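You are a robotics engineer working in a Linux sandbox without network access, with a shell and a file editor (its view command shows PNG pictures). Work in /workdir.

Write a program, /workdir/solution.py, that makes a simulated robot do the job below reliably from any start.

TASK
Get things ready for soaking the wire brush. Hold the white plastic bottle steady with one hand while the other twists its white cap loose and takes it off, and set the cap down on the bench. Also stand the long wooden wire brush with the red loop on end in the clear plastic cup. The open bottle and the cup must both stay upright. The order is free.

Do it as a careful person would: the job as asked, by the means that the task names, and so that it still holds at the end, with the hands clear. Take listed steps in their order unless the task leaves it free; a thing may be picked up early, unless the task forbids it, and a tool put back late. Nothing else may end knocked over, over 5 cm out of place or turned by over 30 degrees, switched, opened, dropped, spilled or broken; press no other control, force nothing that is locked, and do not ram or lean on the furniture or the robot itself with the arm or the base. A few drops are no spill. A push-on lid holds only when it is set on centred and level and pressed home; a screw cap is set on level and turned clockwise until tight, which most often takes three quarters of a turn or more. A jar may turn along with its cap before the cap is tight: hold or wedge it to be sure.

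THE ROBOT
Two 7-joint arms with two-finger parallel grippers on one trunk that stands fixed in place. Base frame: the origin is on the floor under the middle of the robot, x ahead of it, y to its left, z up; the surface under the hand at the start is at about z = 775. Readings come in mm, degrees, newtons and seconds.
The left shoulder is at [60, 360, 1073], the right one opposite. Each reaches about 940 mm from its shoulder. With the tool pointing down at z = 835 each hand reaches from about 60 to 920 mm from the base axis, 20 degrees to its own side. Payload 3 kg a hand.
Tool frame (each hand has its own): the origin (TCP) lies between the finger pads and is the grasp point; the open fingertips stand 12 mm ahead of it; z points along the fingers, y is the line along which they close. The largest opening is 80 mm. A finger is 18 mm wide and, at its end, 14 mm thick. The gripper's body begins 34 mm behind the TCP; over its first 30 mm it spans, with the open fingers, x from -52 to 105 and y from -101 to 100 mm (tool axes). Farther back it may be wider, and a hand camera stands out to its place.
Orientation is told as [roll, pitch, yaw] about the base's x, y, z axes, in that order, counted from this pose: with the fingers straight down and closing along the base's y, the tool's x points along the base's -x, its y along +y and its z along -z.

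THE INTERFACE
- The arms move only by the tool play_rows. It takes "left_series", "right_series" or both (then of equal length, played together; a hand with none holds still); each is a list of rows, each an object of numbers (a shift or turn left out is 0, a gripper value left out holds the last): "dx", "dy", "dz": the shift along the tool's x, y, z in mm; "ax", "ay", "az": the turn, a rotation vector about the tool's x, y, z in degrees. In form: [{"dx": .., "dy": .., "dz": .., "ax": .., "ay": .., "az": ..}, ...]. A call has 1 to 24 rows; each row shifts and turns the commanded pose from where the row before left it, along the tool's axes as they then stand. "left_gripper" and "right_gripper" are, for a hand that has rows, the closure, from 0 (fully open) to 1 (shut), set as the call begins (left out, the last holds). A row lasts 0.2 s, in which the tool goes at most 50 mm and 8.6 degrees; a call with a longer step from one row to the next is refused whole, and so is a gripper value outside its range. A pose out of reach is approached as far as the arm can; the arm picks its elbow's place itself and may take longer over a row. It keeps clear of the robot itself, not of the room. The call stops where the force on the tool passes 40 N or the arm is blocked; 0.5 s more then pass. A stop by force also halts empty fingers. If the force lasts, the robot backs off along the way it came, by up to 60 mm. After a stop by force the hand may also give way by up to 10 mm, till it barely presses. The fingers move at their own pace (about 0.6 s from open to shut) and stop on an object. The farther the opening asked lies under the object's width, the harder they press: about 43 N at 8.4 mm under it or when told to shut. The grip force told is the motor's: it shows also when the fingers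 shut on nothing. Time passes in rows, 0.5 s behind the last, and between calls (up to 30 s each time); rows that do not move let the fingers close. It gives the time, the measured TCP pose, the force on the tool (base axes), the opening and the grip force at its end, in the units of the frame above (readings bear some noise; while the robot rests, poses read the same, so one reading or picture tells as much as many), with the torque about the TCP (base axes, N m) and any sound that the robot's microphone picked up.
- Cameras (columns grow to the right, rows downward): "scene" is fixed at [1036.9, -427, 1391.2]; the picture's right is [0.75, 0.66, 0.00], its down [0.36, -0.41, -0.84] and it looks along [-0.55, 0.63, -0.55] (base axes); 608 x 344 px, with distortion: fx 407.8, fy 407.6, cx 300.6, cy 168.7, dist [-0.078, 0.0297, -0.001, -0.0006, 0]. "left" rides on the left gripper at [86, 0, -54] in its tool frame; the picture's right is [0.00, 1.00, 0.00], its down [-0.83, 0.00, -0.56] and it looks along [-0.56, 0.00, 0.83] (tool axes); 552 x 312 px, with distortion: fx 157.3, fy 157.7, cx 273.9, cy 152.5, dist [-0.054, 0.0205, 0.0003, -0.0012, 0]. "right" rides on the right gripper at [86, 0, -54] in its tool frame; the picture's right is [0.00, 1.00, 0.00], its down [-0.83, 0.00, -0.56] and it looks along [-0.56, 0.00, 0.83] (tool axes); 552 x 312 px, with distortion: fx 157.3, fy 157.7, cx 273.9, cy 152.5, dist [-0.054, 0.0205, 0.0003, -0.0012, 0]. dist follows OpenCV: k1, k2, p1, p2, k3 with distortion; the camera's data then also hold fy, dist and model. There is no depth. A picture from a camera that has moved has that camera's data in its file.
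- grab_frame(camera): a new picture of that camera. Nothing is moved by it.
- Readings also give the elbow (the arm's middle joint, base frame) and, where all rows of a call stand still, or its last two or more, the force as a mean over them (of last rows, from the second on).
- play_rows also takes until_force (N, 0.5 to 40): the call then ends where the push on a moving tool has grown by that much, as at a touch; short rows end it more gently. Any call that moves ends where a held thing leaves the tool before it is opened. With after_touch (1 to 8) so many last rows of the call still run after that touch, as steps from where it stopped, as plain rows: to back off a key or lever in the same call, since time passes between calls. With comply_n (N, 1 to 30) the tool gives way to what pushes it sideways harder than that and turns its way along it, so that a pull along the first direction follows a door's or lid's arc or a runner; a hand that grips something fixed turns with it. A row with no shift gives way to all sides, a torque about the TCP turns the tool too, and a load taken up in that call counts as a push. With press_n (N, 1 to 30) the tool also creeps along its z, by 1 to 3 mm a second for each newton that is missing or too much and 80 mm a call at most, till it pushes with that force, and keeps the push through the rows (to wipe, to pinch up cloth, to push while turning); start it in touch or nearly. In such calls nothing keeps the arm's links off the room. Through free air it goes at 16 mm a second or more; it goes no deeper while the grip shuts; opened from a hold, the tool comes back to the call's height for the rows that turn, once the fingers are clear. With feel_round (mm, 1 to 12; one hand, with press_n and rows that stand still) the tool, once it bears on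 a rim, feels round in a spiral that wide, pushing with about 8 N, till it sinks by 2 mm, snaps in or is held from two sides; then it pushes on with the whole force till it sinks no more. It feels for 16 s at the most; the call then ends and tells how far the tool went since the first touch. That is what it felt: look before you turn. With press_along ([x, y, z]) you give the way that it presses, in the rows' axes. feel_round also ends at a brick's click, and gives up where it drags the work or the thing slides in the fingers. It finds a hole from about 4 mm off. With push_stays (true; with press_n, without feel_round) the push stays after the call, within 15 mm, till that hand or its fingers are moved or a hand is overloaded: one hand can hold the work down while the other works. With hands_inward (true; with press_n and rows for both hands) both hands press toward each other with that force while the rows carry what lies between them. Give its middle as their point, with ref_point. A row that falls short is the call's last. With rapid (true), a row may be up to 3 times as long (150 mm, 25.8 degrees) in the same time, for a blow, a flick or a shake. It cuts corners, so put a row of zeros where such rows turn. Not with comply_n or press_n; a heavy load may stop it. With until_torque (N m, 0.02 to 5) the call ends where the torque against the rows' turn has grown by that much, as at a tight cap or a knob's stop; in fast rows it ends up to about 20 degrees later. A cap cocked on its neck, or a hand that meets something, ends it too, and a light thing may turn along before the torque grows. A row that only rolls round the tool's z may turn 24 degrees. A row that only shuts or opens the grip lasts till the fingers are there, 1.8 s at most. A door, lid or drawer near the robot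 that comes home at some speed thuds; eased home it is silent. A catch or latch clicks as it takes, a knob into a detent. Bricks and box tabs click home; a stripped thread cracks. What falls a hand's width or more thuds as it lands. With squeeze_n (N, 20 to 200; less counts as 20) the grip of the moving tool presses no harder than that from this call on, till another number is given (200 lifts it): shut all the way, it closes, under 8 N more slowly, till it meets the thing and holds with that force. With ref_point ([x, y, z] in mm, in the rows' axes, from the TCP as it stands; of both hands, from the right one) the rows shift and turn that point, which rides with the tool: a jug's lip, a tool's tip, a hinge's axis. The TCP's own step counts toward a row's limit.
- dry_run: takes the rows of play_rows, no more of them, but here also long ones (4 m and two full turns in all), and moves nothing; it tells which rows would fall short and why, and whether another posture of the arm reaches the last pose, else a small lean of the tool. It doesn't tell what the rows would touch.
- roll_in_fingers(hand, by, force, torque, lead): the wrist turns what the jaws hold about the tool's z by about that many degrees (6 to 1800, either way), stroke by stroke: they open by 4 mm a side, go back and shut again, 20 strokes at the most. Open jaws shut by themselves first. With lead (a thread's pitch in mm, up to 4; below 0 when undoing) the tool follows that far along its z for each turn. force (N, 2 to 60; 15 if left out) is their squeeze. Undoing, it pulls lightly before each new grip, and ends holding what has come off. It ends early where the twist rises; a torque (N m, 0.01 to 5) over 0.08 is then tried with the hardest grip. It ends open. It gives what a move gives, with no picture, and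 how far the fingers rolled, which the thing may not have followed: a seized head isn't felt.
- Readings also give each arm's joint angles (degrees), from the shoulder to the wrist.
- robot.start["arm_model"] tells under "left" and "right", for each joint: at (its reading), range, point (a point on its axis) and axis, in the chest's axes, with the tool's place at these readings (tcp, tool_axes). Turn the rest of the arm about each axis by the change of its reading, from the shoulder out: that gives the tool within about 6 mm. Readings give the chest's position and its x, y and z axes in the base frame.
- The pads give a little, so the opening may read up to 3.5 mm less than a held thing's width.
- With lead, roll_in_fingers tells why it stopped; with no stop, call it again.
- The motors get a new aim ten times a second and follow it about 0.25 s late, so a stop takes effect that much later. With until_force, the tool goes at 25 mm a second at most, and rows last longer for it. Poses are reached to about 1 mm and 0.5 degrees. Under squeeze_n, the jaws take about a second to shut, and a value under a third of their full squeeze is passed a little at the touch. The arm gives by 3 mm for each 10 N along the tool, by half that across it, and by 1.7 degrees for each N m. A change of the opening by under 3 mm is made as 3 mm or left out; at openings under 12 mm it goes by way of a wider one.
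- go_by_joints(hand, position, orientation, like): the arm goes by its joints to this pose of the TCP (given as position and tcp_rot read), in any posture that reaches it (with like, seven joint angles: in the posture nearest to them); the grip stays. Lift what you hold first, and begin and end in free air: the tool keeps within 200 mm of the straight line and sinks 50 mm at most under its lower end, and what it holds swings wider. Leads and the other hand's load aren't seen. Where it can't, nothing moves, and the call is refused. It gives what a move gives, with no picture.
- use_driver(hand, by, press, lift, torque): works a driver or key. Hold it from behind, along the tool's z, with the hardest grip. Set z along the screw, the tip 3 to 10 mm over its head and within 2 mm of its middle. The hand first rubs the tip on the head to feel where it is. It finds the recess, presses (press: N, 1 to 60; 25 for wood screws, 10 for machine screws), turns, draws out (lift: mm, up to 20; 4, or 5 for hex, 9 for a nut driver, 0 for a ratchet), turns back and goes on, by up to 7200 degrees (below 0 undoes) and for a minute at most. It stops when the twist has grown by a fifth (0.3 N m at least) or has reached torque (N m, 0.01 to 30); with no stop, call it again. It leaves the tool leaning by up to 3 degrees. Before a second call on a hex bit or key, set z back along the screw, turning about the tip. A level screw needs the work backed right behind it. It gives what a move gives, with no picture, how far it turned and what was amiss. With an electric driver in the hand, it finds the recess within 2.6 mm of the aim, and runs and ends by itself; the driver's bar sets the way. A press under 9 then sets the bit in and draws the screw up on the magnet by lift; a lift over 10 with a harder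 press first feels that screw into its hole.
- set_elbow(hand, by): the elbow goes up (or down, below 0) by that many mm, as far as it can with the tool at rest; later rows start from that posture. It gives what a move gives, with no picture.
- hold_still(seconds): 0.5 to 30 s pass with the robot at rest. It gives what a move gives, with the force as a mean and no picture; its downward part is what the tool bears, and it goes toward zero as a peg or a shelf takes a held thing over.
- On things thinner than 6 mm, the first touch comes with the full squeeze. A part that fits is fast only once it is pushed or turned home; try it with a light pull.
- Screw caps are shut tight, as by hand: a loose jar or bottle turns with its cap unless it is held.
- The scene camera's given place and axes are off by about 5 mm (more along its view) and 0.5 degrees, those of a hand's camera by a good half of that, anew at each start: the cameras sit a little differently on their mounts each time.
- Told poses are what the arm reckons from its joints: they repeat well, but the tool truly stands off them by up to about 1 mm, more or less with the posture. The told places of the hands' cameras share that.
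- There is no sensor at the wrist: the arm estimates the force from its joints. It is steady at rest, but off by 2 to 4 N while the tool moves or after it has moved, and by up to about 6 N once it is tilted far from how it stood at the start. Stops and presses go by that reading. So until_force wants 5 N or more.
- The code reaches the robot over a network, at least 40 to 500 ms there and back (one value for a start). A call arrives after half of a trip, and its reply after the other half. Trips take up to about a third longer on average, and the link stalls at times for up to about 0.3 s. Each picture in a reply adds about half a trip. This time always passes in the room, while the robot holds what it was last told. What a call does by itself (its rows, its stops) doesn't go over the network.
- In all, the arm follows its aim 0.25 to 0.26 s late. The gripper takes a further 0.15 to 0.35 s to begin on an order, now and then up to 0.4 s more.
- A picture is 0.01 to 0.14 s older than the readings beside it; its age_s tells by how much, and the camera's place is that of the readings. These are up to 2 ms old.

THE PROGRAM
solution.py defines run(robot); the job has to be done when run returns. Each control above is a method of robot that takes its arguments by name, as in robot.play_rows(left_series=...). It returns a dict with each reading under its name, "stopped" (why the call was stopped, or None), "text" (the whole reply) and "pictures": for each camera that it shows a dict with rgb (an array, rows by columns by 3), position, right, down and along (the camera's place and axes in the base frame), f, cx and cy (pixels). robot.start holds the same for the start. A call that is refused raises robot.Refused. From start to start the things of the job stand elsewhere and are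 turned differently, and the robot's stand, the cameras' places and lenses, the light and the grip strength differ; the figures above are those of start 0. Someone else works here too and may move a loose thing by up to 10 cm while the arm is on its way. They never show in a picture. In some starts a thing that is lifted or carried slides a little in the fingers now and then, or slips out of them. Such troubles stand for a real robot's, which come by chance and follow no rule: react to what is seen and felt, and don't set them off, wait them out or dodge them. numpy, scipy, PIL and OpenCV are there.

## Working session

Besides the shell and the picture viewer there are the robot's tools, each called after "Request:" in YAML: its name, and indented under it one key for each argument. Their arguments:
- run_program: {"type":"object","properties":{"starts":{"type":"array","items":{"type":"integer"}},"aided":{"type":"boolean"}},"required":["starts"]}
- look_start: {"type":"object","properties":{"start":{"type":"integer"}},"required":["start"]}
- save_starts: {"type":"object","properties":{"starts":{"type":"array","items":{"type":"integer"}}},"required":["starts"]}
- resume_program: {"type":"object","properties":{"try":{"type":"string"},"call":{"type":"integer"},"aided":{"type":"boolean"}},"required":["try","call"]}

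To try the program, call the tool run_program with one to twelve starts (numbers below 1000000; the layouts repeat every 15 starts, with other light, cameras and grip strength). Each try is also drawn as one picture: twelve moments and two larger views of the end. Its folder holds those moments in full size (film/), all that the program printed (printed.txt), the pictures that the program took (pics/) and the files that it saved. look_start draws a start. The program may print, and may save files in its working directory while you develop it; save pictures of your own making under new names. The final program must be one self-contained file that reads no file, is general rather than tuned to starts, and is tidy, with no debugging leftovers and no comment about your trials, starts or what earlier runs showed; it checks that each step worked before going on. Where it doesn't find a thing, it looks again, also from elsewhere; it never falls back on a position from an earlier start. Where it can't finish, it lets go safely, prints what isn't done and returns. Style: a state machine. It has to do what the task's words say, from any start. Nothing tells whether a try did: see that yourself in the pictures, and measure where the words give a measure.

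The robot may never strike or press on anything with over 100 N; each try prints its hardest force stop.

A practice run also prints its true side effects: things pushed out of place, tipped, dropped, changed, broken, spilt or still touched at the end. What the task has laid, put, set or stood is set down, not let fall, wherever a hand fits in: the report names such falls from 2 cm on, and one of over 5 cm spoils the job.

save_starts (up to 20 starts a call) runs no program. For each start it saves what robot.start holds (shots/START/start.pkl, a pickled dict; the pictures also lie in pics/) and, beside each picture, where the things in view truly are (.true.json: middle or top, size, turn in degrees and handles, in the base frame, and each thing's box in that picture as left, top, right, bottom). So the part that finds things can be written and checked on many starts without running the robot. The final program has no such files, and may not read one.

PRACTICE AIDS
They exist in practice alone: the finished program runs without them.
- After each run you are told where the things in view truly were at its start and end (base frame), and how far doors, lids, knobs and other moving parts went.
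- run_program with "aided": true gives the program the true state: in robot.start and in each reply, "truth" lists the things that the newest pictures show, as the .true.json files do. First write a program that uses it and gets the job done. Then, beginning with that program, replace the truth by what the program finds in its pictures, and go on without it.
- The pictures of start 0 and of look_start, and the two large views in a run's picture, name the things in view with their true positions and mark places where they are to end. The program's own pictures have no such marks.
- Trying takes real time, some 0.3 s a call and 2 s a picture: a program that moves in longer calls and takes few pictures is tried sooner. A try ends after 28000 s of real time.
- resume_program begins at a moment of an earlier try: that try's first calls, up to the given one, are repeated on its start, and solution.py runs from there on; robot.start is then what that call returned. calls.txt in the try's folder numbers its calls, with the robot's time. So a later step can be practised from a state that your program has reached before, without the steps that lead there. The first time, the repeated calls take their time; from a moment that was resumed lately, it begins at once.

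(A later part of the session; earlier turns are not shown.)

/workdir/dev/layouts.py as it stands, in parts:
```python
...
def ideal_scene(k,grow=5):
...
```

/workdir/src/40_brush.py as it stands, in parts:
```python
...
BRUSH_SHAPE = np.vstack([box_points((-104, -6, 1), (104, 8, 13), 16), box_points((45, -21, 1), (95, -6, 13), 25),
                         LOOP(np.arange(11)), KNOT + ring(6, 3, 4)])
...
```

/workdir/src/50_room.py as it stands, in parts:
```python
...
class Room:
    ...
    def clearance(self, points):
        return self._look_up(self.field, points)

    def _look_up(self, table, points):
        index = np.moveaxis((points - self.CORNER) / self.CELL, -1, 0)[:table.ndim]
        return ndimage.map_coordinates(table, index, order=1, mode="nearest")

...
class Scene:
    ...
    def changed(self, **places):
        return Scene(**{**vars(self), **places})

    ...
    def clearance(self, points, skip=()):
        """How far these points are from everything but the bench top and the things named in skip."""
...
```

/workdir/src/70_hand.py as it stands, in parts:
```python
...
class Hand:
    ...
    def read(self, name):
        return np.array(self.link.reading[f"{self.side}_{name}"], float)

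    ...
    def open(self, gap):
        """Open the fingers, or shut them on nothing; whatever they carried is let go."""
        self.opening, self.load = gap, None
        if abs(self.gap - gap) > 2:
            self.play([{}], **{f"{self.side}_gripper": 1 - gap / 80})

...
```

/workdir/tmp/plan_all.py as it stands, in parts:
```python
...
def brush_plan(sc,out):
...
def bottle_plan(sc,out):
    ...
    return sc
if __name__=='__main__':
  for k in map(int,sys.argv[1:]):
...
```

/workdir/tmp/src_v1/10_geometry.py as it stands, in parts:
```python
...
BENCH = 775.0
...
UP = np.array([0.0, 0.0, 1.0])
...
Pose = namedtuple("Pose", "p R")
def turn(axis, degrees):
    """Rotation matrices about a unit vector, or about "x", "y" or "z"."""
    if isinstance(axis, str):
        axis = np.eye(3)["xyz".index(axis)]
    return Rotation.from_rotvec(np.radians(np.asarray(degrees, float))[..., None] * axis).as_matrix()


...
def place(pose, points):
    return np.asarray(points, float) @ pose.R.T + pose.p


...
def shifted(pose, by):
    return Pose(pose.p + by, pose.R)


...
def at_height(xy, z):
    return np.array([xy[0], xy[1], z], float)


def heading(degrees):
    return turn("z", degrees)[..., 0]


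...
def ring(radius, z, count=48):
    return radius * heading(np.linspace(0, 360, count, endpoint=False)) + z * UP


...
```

View /workdir/tmp/a.png

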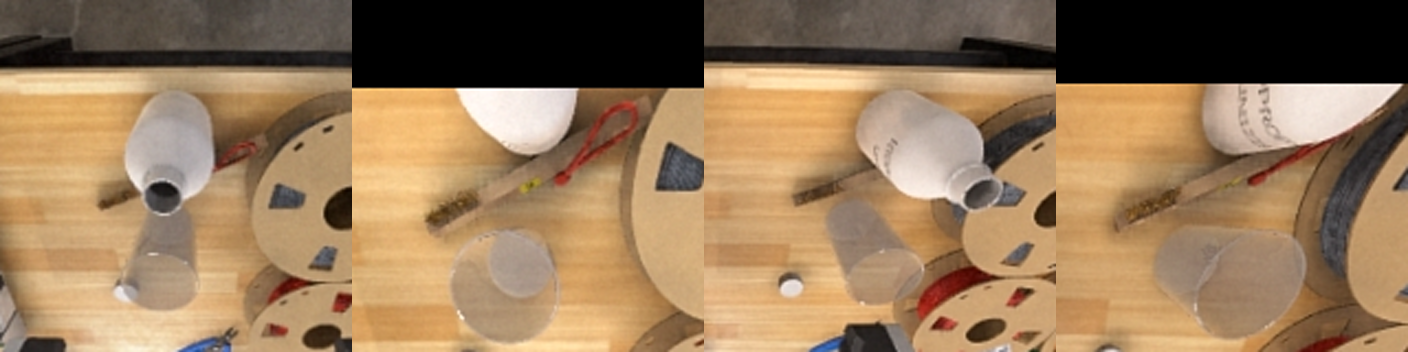

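```bash
cd /workdir && cat > dev/mc.py <<'EOF'
# mc.py part parts kind n : planner success after random moves
exec(open('/workdir/tmp/plan_all.py').read().split("if __name__")[0])
def legal(sc,what):
    if what=='brush':
        pts=place(sc.brush,BRUSH_SHAPE); return sc.clearance(pts,{'brush'}).min()>4 and sc.room._look_up(sc.room.bench.astype(float),pts).min()>.5
    f=getattr(sc,what); return sc.clearance((f+15*UP)[None],{what})[0]>46 and sc.room._look_up(sc.room.bench.astype(float),f+ring(40,0,8)).min()>.5
def moved(sc,what,rnd,kind):
    for _ in range(500):
        d=rnd.uniform(50,100)*heading(rnd.uniform(0,360))
        if kind=='drop': new=sc.changed(brush=Pose(at_height((sc.brush.p+sc.cup)/2+rnd.normal(size=3)*90,BENCH),turn('z',rnd.uniform(0,360))))
        else: new=sc.changed(**{what: shifted(sc.brush,d) if what=='brush' else getattr(sc,what)+d})
        if legal(new,what): return new
def cases(kind,n):
    for i in range(n):
        k=i%15; yield i,k,np.random.default_rng(i)
if __name__=='__main__':
    part,parts,kind,n=int(sys.argv[1]),int(sys.argv[2]),sys.argv[3],int(sys.argv[4]); base={}
    for i,k,rnd in cases(kind,n):
        if k%parts!=part: continue
        t=time.time(); out=[]
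        if kind in('brush','drop'):
            if k not in base: base[k]=bottle_plan(ideal_scene(k),[])
            sc=moved(base[k],'brush',rnd,kind)
        else:
            sc=moved(ideal_scene(k),kind,rnd,kind); sc=sc and bottle_plan(sc,out)
        if sc is None: continue
        pickle.dump({a:b for a,b in vars(sc).items() if a!='room'}|{'brush':tuple(sc.brush)},open(f'/workdir/tmp/mc/{kind}_{i}.pkl','wb'))
        ok=brush_plan(sc,out) and sc.cap is not None
        print(i,k,'OK ' if ok else 'BAD',f'{time.time()-t:.0f}s',' '.join(o.split()[0] for o in out),flush=True)
EOF
mkdir -p tmp/mc; export OMP_NUM_THREADS=1; for p in 0 1; do (timeout 560 python dev/mc.py $p 2 brush 60 > tmp/mc/brush_$p.txt 2>&1 &) ; done; sleep 555; sort -n tmp/mc/brush_?.txt | awk '{printf "%s | ",$0} END{print ""}'
```

```text
0 0 OK  7s take(14) pass | 1 1 OK  7s take(14) pass | 2 2 OK  18s take(9) pass | 3 3 BAD 7s NONE | 4 4 OK  38s take(9) pass | 5 5 OK  25s take(14) stand | 6 6 OK  19s push(14) take(14) pass | 7 7 OK  19s push(5) take(14) stand | 8 8 OK  15s take(5) pass | 9 9 OK  5s take(14) stand | 10 10 OK  19s take(9) pass | 11 11 OK  19s push(9) take(14) pass | 12 12 BAD 9s NONE | 13 13 BAD 75s NONE | 14 14 OK  7s take(14) pass | 15 0 OK  2s take(14) pass | 16 1 OK  3s take(14) pass | 17 2 OK  1s take(14) stand | 18 3 BAD 4s NONE | 19 4 BAD 7s NONE | 20 5 OK  1s take(14) stand | 21 6 OK  47s push(5) take(14) pass | 22 7 OK  13s push(14) take(14) stand | 23 8 OK  9s push(14) take(14) pass | 24 9 OK  2s take(14) pass | 25 10 OK  3s take(9) pass | 26 11 OK  55s push(5) push(14) take(14) pass | 27 12 BAD 6s NONE | 28 13 BAD 2s NONE | 29 14 OK  1s take(14) stand | 30 0 OK  8s push(14) take(14) pass | 31 1 OK  27s push(14) take(14) stand | 32 2 OK  2s take(14) pass | 33 3 BAD 2s NONE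 | 34 4 BAD 11s NONE | 35 5 OK  1s take(14) stand | 36 6 OK  11s push(14) take(14) pass | 37 7 OK  3s take(14) pass | 38 8 OK  3s take(14) pass | 39 9 BAD 6s NONE | 40 10 OK  19s push(9) take(9) stand | 41 11 OK  27s push(5) take(9) pass | 42 12 OK  4s take(9) pass | 43 13 BAD 2s NONE | 44 14 OK  21s push(14) take(14) stand | 45 0 OK  2s take(14) pass | 46 1 BAD 19s NONE | 47 2 OK  10s push(9) take(14) stand | 48 3 BAD 2s NONE | 49 4 OK  6s take(5) stand | 50 5 OK  7s push(14) take(14) stand | 51 6 BAD 25s NONE | 52 7 OK  1s take(14) stand | 53 8 BAD 9s NONE | 54 9 OK  39s push(5) take(14) stand | 55 10 OK  16s take(5) pass | 56 11 OK  19s push(5) take(14) pass | 57 12 OK  2s take(14) pass | 58 13 BAD 2s NONE | 59 14 OK  11s push(5) take(14) stand | 
```

```bash
cd /workdir && wc -l src/*.py && cat src/10_geometry.py src/20_view.py
```

```text
   82 src/10_geometry.py
  145 src/20_view.py
   87 src/30_round.py
   91 src/40_brush.py
  194 src/50_room.py
  107 src/60_arm.py
  343 src/65_plan.py
  187 src/70_hand.py
  425 src/80_job.py
 1661 total
"""Open the white bottle with two hands and stand the wire brush in the clear cup.

Units are mm, degrees and newtons; places are in the robot's base frame.
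"""
import itertools
from collections import Counter, namedtuple
from enum import Enum, auto

import cv2
import numpy as np
from scipy import ndimage
from scipy.interpolate import CubicSpline
from scipy.spatial import cKDTree
from scipy.spatial.transform import Rotation

BENCH = 775.0
BENCH_MIDDLE, BENCH_SPAN = np.array([660.0, 0.0, BENCH]), 400  # the square that is searched
UP = np.array([0.0, 0.0, 1.0])
DOWN = np.diag([-1.0, 1.0, -1.0])  # tool axes with the fingers straight down
TRUNK_RADIUS = 40.0
SIDE = {"left": 1, "right": -1}


# ---------------------------------------------------------------- geometry

Pose = namedtuple("Pose", "p R")


def turn(axis, degrees):
    """Rotation matrices about a unit vector, or about "x", "y" or "z"."""
    if isinstance(axis, str):
        axis = np.eye(3)["xyz".index(axis)]
    return Rotation.from_rotvec(np.radians(np.asarray(degrees, float))[..., None] * axis).as_matrix()


def angle_between(Ra, Rb):
    return np.degrees(Rotation.from_matrix(Ra.T @ Rb).magnitude())


def place(pose, points):
    return np.asarray(points, float) @ pose.R.T + pose.p


def compose(a, b):
    return Pose(place(a, b.p), a.R @ b.R)


def inverse(pose):
    return Pose(-pose.R.T @ pose.p, pose.R.T)


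def shifted(pose, by):
    return Pose(pose.p + by, pose.R)


def raised(pose, by):
    return shifted(pose, by * UP)


def at_height(xy, z):
    return np.array([xy[0], xy[1], z], float)


def heading(degrees):
    return turn("z", degrees)[..., 0]


def distance(a, b):
    return float(np.linalg.norm(np.asarray(a)[:2] - np.asarray(b)[:2]))


def ring(radius, z, count=48):
    return radius * heading(np.linspace(0, 360, count, endpoint=False)) + z * UP


def box_points(low, high, step):
    """Points on the faces of a box."""
    axes = [np.linspace(a, b, max(2, int(np.ceil((b - a) / step)) + 1)) for a, b in zip(low, high)]
    grid = np.stack(np.meshgrid(*axes, indexing="ij"), -1).reshape(-1, 3)
    return grid[(np.isclose(grid, low) | np.isclose(grid, high)).any(1)]


# ---------------------------------------------------------------- pictures

def blur(image, sigma):
    return cv2.GaussianBlur(image, (0, 0), sigma)


def ramp(value, low, high):
    return np.clip((value - low) / (high - low), 0, 1).astype(np.float32)


def sample(image, uv):
    """Bilinear values of an image at any array of pixel places."""
    flat = np.asarray(uv, np.float32).reshape(-1, 2)
    count = len(flat)
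    flat = np.pad(flat, ((0, -count % 1024), (0, 0))).reshape(-1, 1024, 2)
    values = cv2.remap(image, flat, None, cv2.INTER_LINEAR, borderMode=cv2.BORDER_CONSTANT)
    return values.reshape(-1, *image.shape[2:])[:count].reshape(uv.shape[:-1] + image.shape[2:])


def convex_mask(shape, corners):
    """A mask of the convex hull of these (column, row) places."""
    mask = np.zeros(shape, np.uint8)
    if len(corners):
        hull = cv2.convexHull(np.round(np.clip(corners, -1e4, 1e4) * 8).astype(np.int32))
        cv2.fillConvexPoly(mask, hull, 1, shift=3)
    return mask > 0


class View:
    """A picture, its camera and the colour cues drawn from it."""

    def __init__(self, picture, tool=None, gap=None, mount_error=np.zeros(3)):
        self.tool, self.gap = tool, gap
        self.origin = np.array(picture["position"], float)
        self.axes = Rotation.from_matrix([picture[k] for k in ("right", "down", "along")]).as_matrix()
        self.focal = np.array([picture["f"], picture.get("fy", picture["f"])])
        self.centre = np.array([picture["cx"], picture["cy"]])
        self.dist = np.array(picture.get("dist", np.zeros(5)), float)
        self.log_rgb = np.log(blur(np.asarray(picture["rgb"], np.float32), 0.6) + 12)
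        self.light = self.log_rgb.mean(2)
        self.open = np.ones(self.light.shape, np.float32)
        if tool is not None:
            self.origin = self.origin + tool.R @ mount_error
            self._mask_hand()
        self.open[:2] = self.open[-2:] = self.open[:, :2] = self.open[:, -2:] = 0
        self._read_colours()

    def _mask_hand(self):
        half = self.gap / 2
        parts = [((-20, -95, -60), (21, 95, -33))]
        for s in (1, -1):
            parts += [((-10, s * half, -7), (10, s * (half + 15), 13)),
                      ((-11, s * (half + 8), -34), (11, s * (half + 28), -5))]
        for a, b in parts:
            uv = self.project(place(self.tool, box_points(np.minimum(a, b), np.maximum(a, b), 12)))
            self.open[convex_mask(self.open.shape, uv)] = 0

    def hide(self, spheres):
        """Leave out what these spheres (x, y, z, radius) cover; those of no radius outline one body."""
        balls, body = spheres[spheres[:, 3] > 0], spheres[spheres[:, 3] == 0, :3]
        round_shape = np.vstack([ring(1, 0, 8), ring(0.7, 0.7, 6), ring(0.7, -0.7, 6), UP, -UP])
        for points in [ball[:3] + (ball[3] + 5) * round_shape for ball in balls] + [body]:
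            ahead = (points - self.origin) @ self.axes[2] > 20
            self.open[convex_mask(self.open.shape, self.project(points[ahead]))] = 0

    def _read_colours(self):
        """Cues are judged against the wood in the same picture, which cancels the light."""
        r, g, b = self.log_rgb.transpose(2, 0, 1)
        warmth, rosy = r - b, r - g
        wood = (warmth > 0.3) & (warmth < 1.1) & (rosy > 0.15 * warmth) & (rosy < 0.55 * warmth)
        wood &= (self.open > 0) & (self.light > np.percentile(self.light, 50))
        wood_warmth = np.percentile(warmth[wood], 65) if wood.sum() > 500 else 0.6
        wood_light = np.median(self.light[wood]) if wood.sum() > 500 else 5.1
        self.warmth = warmth / wood_warmth
        self.shade = self.light - wood_light
        tint = 3 * (g - 0.55 * r - 0.45 * b)
        self.pallor = 1 - np.sqrt(self.warmth ** 2 + tint ** 2 + np.minimum(self.shade + 0.1, 0) ** 2)
        self.pallor = np.maximum(self.pallor, -0.2).astype(np.float32)
        self.white = ramp(self.pallor, 0.5, 0.75)
        self.dark = ramp(self.shade, -0.5, -0.8)
        self.red = ramp(rosy - 0.3 * np.maximum(g - b, 0), 0.2, 0.6)
        self.yellow = ramp(g - b - 1.5 * np.abs(rosy), 0.3, 0.7)
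        self.wood = (ramp(self.warmth, 0.5, 0.65) * ramp(self.shade, -0.8, -0.6)
                     * (1 - self.red) * (1 - self.yellow))

    def detail(self, points):
        """Pixels to the mm at these points."""
        return self.focal[0] / np.maximum(np.linalg.norm(points - self.origin, axis=-1), 50)

    def project(self, points):
        q = (np.asarray(points, float) - self.origin) @ self.axes.T
        x, y = (np.clip(q[..., i] / np.maximum(q[..., 2], 1.0), -4, 4) for i in (0, 1))
        k1, k2, p1, p2, k3 = self.dist
        r2 = x * x + y * y
        gain = 1 + r2 * (k1 + r2 * (k2 + r2 * k3))
        u = x * gain + 2 * p1 * x * y + p2 * (r2 + 2 * x * x)
        v = y * gain + p1 * (r2 + 2 * y * y) + 2 * p2 * x * y
        return np.stack([u, v], -1) * self.focal + self.centre

    def covered_by(self, blocks):
        """A mask of the pixels that show any of these blocks."""
        mask = np.zeros(self.open.shape, bool)
        for block in blocks:
            mask |= convex_mask(mask.shape, self.project(block.corners()))
        return mask

    def read(self, cue, points):
        """A cue at these points, and whether the camera has them in its picture."""
        uv = self.project(points)
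        return sample(getattr(self, cue), uv), sample(self.open, uv) > 0.99


def find_mount_error(views):
    """How far a hand camera sits off its told place, from the dark pads on the white fingers."""
    along = np.linspace(0.1, 0.9, 9)[:, None]
    corner, tip, heel = np.array([[9.6, 8.7, -5.5], [9.6, 8.7, 12.0], [-7.9, 8.7, -5.5]])
    seam = np.vstack([corner + along * (tip - corner), corner + along * (heel - corner)])

    def contrast(errors):
        total = 0
        for view, s in itertools.product(views, (1, -1)):
            points = (seam + [0, view.gap / 2, 0]) * [1, s, 1] - errors[:, None]
            uv = view.project(place(view.tool, points))
            bright = np.exp(view.light)
            outer, inner = (sample(bright, uv + [k * s * 1.5, 0]) for k in (1, -1))
            total = total + ((outer - inner) / (np.mean(outer + inner, 1, keepdims=True) + 20)).mean(1)
        return total / (2 * len(views))

    best = np.zeros(3)
    for span, count in ((7.0, 21), (1.0, 11), (0.25, 11)):
        steps = np.linspace(-span, span, count)
        errors = best + np.array(list(itertools.product(steps, repeat=3)))
        scores = contrast(errors)
        best = errors[scores.argmax()]
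    return best, scores.max()


def mean_cue(views, cue, points):
    """A cue at these points, averaged over the views that show them; near views count more."""
    total = weights = 0
    for view in views:
        values, seen = view.read(cue, points)
        weight = seen * view.detail(points) ** 2
        total, weights = total + weight * values, weights + weight
    return (total / (weights + 0.01)).astype(np.float32)
```

```bash
cd /workdir && cat src/50_room.py src/60_arm.py
```

```text
# ---------------------------------------------------------------- what stands in the way

class Block(namedtuple("Block", "pose half rounding top")):
    """An upright solid on the bench: a rectangle of these half sides with rounded corners."""

    def corners(self):
        way = heading(np.arange(7.5, 360, 15))
        rim = place(self.pose, np.sign(way) * (np.r_[self.half, 0] - self.rounding) + self.rounding * way)
        return np.vstack([rim * [1, 1, 0] + z * UP for z in (BENCH, self.top)])

    def gap(self, points):
        """How far these points are from it in the plan."""
        out = np.abs((points - self.pose.p) @ self.pose.R)[..., :2] - self.half + self.rounding
        return np.maximum(np.linalg.norm(np.maximum(out, 0), axis=-1) - self.rounding, 0)


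def cylinder(foot, radius, top):
    return Block(Pose(at_height(foot, 0), np.eye(3)), np.array([radius, radius]), radius, top)


class Room:
    """A map of what stands on the bench, apart from the things of the job."""

    CELL = 5.0
    CORNER = np.array([150.0, -650.0, BENCH])
    SHAPE = (200, 260, 50)
    SPOOL_TOP, CANISTER_TOP, LID_TOP = 841.0, 827.0, 917.0
    # blocks round the middle of the dryer's lid (x from, x to, half width, top): its looks, and what to keep out of
    DRYER_LOOKS = ((-115, 119, 108, 917), (-119, 138, 119, 835), (110, 160, 119, 821), (140, 174, 119, 802),
                   (110, 160, 44, 890))
    DRYER_BULK = ((-129, 130, 126, 917), (110, 183, 127, 841), (110, 164, 48, 895))

    def __init__(self, views):
        self.views = views
        index = np.stack(np.meshgrid(*map(np.arange, self.SHAPE[:2]), [0], indexing="ij"), -1)[:, :, 0]
        self.cells = self.CORNER + self.CELL * index
        wood = ndimage.binary_opening(mean_cue(views, "wood", self.cells) > 0.5, np.ones((8, 8)))
        self.bench = convex_mask(self.SHAPE[:2], np.argwhere(wood)[:, ::-1])
        self.blocks = self._dryer() + self._spools()
        self.height = self._heights(self.blocks)
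        self.open_bench = (self.bench & (self.height == BENCH)).astype(np.float32)
        self.field = self.free = None

    def finish(self, things):
        """Add the small clutter; things are the blocks that the job's own things take up."""
        self.blocks += self._canisters(things)
        clutter = self._carve(self.blocks + things)
        self.height = np.maximum(self._heights(self.blocks), clutter)
        levels = BENCH + self.CELL * np.arange(self.SHAPE[2], dtype=np.float32)
        solid = clutter[..., None] > levels + 0.5
        self.field = ndimage.distance_transform_edt(~solid).astype(np.float32) * self.CELL - self.CELL / 2
        for block in self.blocks:
            gap = block.gap(self.cells).astype(np.float32)[..., None]
            self.field = np.minimum(self.field, np.hypot(gap, np.maximum(levels - block.top, 0)))
        for view in self.views:
            view.bare = np.maximum(view.wood, ndimage.binary_dilation(view.covered_by(things), iterations=2))
        bare = ndimage.binary_closing(mean_cue(self.views, "bare", self.cells) > 0.4, np.ones((3, 3)))
        self.free = ndimage.distance_transform_edt(bare & self.bench & (self.height == BENCH)) * self.CELL

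    def free_feet(self, centre=BENCH_MIDDLE, span=BENCH_SPAN, beside=None):
        """Places round a centre, on the bench and outside the dryer and the spools, where a thing may stand."""
        feet = square_grid(at_height(centre, BENCH), span, 8)
        feet = feet[self._look_up(self.open_bench, feet) > 0.5]
        return feet if beside is None else feet[np.linalg.norm(feet - beside, axis=1) > 52]

    def top(self, points):
        return self._look_up(self.height, points)

    def bare_round(self, points):
        """How far the bench is bare round these points."""
        return self._look_up(self.free, points)

    def clearance(self, points):
        return self._look_up(self.field, points)

    def _look_up(self, table, points):
        index = np.moveaxis((points - self.CORNER) / self.CELL, -1, 0)[:table.ndim]
        return ndimage.map_coordinates(table, index, order=1, mode="nearest")

    def _heights(self, blocks):
        height = np.full(self.SHAPE[:2], BENCH)
        for block in blocks:
            height = np.maximum(height, (block.gap(self.cells) == 0) * block.top)
        return height

    def _level(self, z):
        return self.cells + (z - BENCH) * UP

    def _in_all(self, cue, z, wanted=True):
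        """Cells of a level where no view speaks against the cue, or against its absence."""
        values, seen = np.array([view.read(cue, self._level(z)) for view in self.views]).transpose(1, 0, 2, 3)
        return (((values > 0.5) == wanted) | (seen == 0)).all(0) & (seen.sum(0) > 0)

    @staticmethod
    def _blocks_at(sizes, rounding, x, y, yaw):
        R = turn("z", yaw)
        return [Block(Pose(R[:, 0] * (low + high) / 2 + [x, y, 0], R), np.array([(high - low) / 2, half]),
                      rounding, top) for low, high, half, top in sizes]

    def _dryer(self):
        """The dryer is found by its big dark lid, and then fitted by its outline against the wood."""
        lid = (self._in_all("wood", self.LID_TOP, wanted=False) & self.bench).astype(np.float32)
        offsets = np.moveaxis(np.mgrid[-42:43, -42:43], 0, -1) * self.CELL
        fits = []
        for yaw in np.arange(-44, 45, 2):
            reach = np.abs(offsets @ turn("z", yaw)[:2, :2]).max(-1)
            inside, outside = reach < 116, (reach > 116) & (reach < 140)
            scores = cv2.filter2D(lid, -1, inside / inside.sum() - 0.5 * outside / outside.sum())
            fits.append((scores.max(), yaw, scores.argmax()))
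        score, yaw, cell = max(fits)
        if score < 0.5:
            return []
        warm = [ramp(view.warmth, 0.2, 0.8) for view in self.views]
        edges = [(blur(cue, 4) - cue) * cv2.erode(view.open, np.ones((11, 11))) for view, cue in zip(self.views, warm)]

        def fit(where):
            blocks = self._blocks_at(self.DRYER_LOOKS, 14, *where)
            return sum(edge[view.covered_by(blocks)].sum() for view, edge in zip(self.views, edges))

        best = np.r_[self.cells.reshape(-1, 3)[cell, :2], yaw]
        for step, way in itertools.product((4, 2, 1), np.diag([1, 1, 0.4])):
            best = max((best + k * step * way for k in range(-3, 4)), key=fit)
        return self._blocks_at(self.DRYER_BULK, 3, *best)

    def _discs(self, inner, outer, radius, apart):
        """Places of the discs of this radius where one cue lies inside another."""
        reach = np.hypot(*np.mgrid[-12:13, -12:13]) * self.CELL
        disc, rim = reach < radius - 4, (reach > radius + 6) & (reach < radius + 18)
        inside, outside = (cv2.filter2D(cue, -1, k / k.sum()) for cue, k in ((inner, disc), (outer, rim)))
        scores = np.where(self.bench & (inside > 0.6) & (outside > 0.6), inside + outside, -np.inf)
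        points = self.cells.reshape(-1, 3)
        return points[peaks(points, scores.ravel(), 16, apart)]

    def _spools(self):
        hub, card = (mean_cue(self.views, cue, self._level(self.SPOOL_TOP)) for cue in ("dark", "wood"))
        return [cylinder(foot, 101, self.SPOOL_TOP) for foot in self._discs(hub, card, 27, 175)]

    def _canisters(self, things):
        white = self._in_all("white", self.CANISTER_TOP).astype(np.float32)
        fits = [refine_round(self.views, CANISTER_LID, foot) for foot in self._discs(white, 1 - white, 22, 42)
                if all(block.gap(foot) > 12 for block in self.blocks + things)]
        return [cylinder(foot, 23, self.CANISTER_TOP) for foot, score in fits if score > CANISTER_LID.enough]

    def _carve(self, blocks):
        """Heights of whatever hides the wood from every camera and is none of these blocks."""
        unknown = [view.open * ~ndimage.binary_dilation(view.covered_by(blocks), iterations=3) for view in self.views]
        height = np.full(self.SHAPE[:2], BENCH)
        standing = ndimage.binary_erosion(self.bench, iterations=3)
        for z in np.arange(BENCH + 4, 855, 8):
            witnesses = sum(sample(mask, view.project(self._level(z))) for view, mask in zip(self.views, unknown))
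            standing &= self._in_all("wood", z, wanted=False) & (witnesses > 1.5)
            height[standing] = z + 4
        return ndimage.grey_dilation(ndimage.grey_opening(height, 2), 3)


class Scene:
    """The room and where the things of the job are; a thing that is nowhere on the bench is None."""

    def __init__(self, room, bottle=None, cup=None, brush=None, cap=None, brush_in_cup=False):
        self.room, self.bottle, self.cup, self.brush, self.cap = room, bottle, cup, brush, cap
        self.brush_in_cup = brush_in_cup

    def changed(self, **places):
        return Scene(**{**vars(self), **places})

    def differs_from(self, other):
        """Whether a thing that both scenes hold is clearly elsewhere."""
        mine, theirs = ([scene.bottle, scene.cup, scene.brush and scene.brush.p] for scene in (self, other))
        return any(a is not None and b is not None and distance(a, b) > 15 for a, b in zip(mine, theirs))

    def _posts(self):
        """Upright cylinders: name, foot, radius, bottom, top."""
        posts = [("bottle", self.bottle, *size) for size in ((38, BENCH, 885), (28, 885, 905), (18, 905, 937))]
        posts += [("cup", self.cup, *size) for size in ((34, BENCH, 820), (40, 820, 886))]
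        posts += [("cup", self.cup, 75, 886, 990)] * self.brush_in_cup + [("cap", self.cap, 18, BENCH, 792)]
        return [post for post in posts if post[1] is not None]

    def blocks(self):
        brush = [] if self.brush is None else [Block(shifted(self.brush, -5 * self.brush.R[:, 1]),
                                                     np.array([105, 17]), 8, BENCH + 21)]
        return brush + [cylinder(foot, radius, top) for _, foot, radius, _, top in self._posts()]

    def clearance(self, points, skip=()):
        """How far these points are from everything but the bench top and the things named in skip."""
        gaps = [self.room.clearance(points), np.hypot(points[..., 0], points[..., 1]) - TRUNK_RADIUS]
        for name, foot, radius, bottom, top in self._posts():
            if name not in skip:
                out = np.linalg.norm((points - foot)[..., :2], axis=-1) - radius
                gaps.append(np.hypot(np.maximum(out, 0), points[..., 2] - np.clip(points[..., 2], bottom, top)))
        if self.brush is not None and "brush" not in skip:
            local = (points - self.brush.p) @ self.brush.R
            gaps.append(np.linalg.norm(np.maximum(np.abs(local - [0, 0, 10]) - [104, 20, 11], 0), axis=-1))
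        return np.minimum.reduce(gaps)

# ---------------------------------------------------------------- the arms' shape and reach

HAND_CAMERA = np.array([86.0, 0.0, -54.0])


def as_spheres(points):
    return np.c_[points, np.zeros(len(points))]


def hand_body():
    """Spheres (x, y, z, radius) that cover the hand without its fingers, in its tool frame."""
    boxes = [((-21, -101, -40), (21, 101, -34)), ((-31, -101, -100), (31, 101, -55)),
             ((-52, -17, -80), (-31, 17, -42)), ((76, -13, -80), (106, 13, -48))]
    lumps = [(0, 0, -135, 50), (0, 0, -175, 48), (0, -66, -122, 33), (0, 66, -122, 33), (55, 0, -82, 12)]
    return np.vstack([as_spheres(box_points(low, high, 22)) for low, high in boxes] + [lumps])


HAND_BODY = hand_body()


def hand_fingers(gap):
    finger = np.vstack([box_points((-9, gap / 2, -6), (9, gap / 2 + 14, 12), 20),
                        box_points((-10, gap / 2 + 8, -34), (10, gap / 2 + 26, -15), 20)])
    return as_spheres(np.vstack([finger, finger * [1, -1, 1]]))


class Arm:
    """Kinematics of one arm, for many postures at once."""

    WRIST_BACK, WRIST_OFFSET, FULL_STRETCH = 207.0, 88.0, 712.0
    # distances from the wrist toward the elbow, and toward the side on which the forearm bulges
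    FOREARM = ((340, 0), (270, 0), (205, 12), (140, 55), (70, 78), (0, 85), (0, 35), (0, -15))
    RADII = np.array([85, 70, 72, 66, 64, 50, 48, 53, 52, 54, 52, 52, 52])

    def __init__(self, start, side):
        model = start["arm_model"][side]
        chest = Pose(np.array(start["chest position"], float), np.array(start["chest axes"], float).T)
        self.side = side
        self.zero = np.array(model["at"])
        self.low, self.high = np.array(model["range"]).T
        self.points = place(chest, model["point"])
        self.axes = np.array(model["axis"]) @ chest.R.T
        self.axes /= np.linalg.norm(self.axes, axis=1, keepdims=True)
        self.tool = compose(chest, Pose(model["tcp"], Rotation.from_matrix(model["tool_axes"]).as_matrix().T))
        self.seeds = np.array([(swing, 20, twist, 110, roll, 60, spin) for swing, twist in ((20, 0), (80, -50))
                               for roll in (-110, 0, 110) for spin in (-150, -45, 60)], float)

    def forward(self, q):
        """Tool poses, and a point on each joint's axis and that axis."""
        R, shift = np.tile(np.eye(3), (len(q), 1, 1)), np.zeros((len(q), 3))
        points, axes = np.empty((2, len(q), 7, 3))
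        for j in range(7):
            points[:, j], axes[:, j] = R @ self.points[j] + shift, R @ self.axes[j]
            R = R @ turn(self.axes[j], q[:, j] - self.zero[j])
            shift = points[:, j] - R @ self.points[j]
        return Pose(R @ self.tool.p + shift, R @ self.tool.R), points, axes

    def solve(self, goal, q, steps):
        """Postures near q that reach the goals, kept off the joints' ends, and whether they do."""
        for left in range(steps, -1, -1):
            tool, points, axes = self.forward(q)
            miss = np.hstack([(goal.p - tool.p) / 300,
                              Rotation.from_matrix(goal.R @ tool.R.transpose(0, 2, 1)).as_rotvec()])
            if left == 0:
                return q, np.linalg.norm(miss, axis=1) < 0.008
            Jt = np.concatenate([np.cross(axes, tool.p[:, None] - points) / 300, axes], 2)
            J = Jt.transpose(0, 2, 1)
            ease = (np.maximum(self.low + 35 - q, 0) - np.maximum(q - self.high + 35, 0)) * 0.005 * (left > 3)
            change = ease + (Jt @ np.linalg.solve(J @ Jt + 1e-3 * np.eye(6),
                                                  miss[..., None] - J @ ease[..., None]))[..., 0]
            change *= np.minimum(1, 0.35 / (np.abs(change).max(1, keepdims=True) + 1e-9))
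            q = np.clip(q + np.degrees(change), self.low, self.high)

    def leeway(self, q):
        return np.minimum(q - self.low, self.high - q).min(-1)

    def links(self, q):
        """Middles of the spheres (RADII) that cover the arm from the elbow to the wrist."""
        tool, points, axes = self.forward(q)
        elbow, wrist = points[:, 3], points[:, 4]
        inward, bulge = SIDE[self.side] * axes[:, 4], -SIDE[self.side] * axes[:, 5]
        fore = [wrist + back * inward + out * bulge for back, out in self.FOREARM]
        near, far = (tool.p - (self.WRIST_BACK + back) * tool.R[:, :, 2] for back in (0, 42))
        return np.stack([elbow, points[:, 2], *fore, (wrist + near) / 2 - 5 * bulge, near, far], 1)

    def spheres(self, q, gap):
        """Spheres (x, y, z, radius) that cover the arm and its hand in one posture."""
        q, shape = np.atleast_2d(q), np.vstack([HAND_BODY, hand_fingers(gap)])
        tool = self.forward(q)[0]
        hand = np.c_[shape[:, :3] @ tool.R[0].T + tool.p[0], shape[:, 3]]
        return np.vstack([np.c_[self.links(q)[0], self.RADII], hand])

    def slack(self, pose):
        """How much of the arm's length is to spare at a tool pose."""
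        x, y, z = ((self.points[0] - pose.p) @ pose.R).T
        return self.FULL_STRETCH - np.hypot(np.hypot(x, y) - self.WRIST_OFFSET, z + self.WRIST_BACK)

    def gate(self, pose, height):
        """The pose at a height over this one, drawn in toward the shoulder until it is well in reach."""
        gate = Pose(at_height(pose.p, max(height, pose.p[2])), pose.R)
        inward = at_height(self.points[0] - pose.p, 0)
        for _ in range(30):
            if self.slack(gate) > 45:
                break
            gate = shifted(gate, 15 * inward / np.linalg.norm(inward))
        return gate
```

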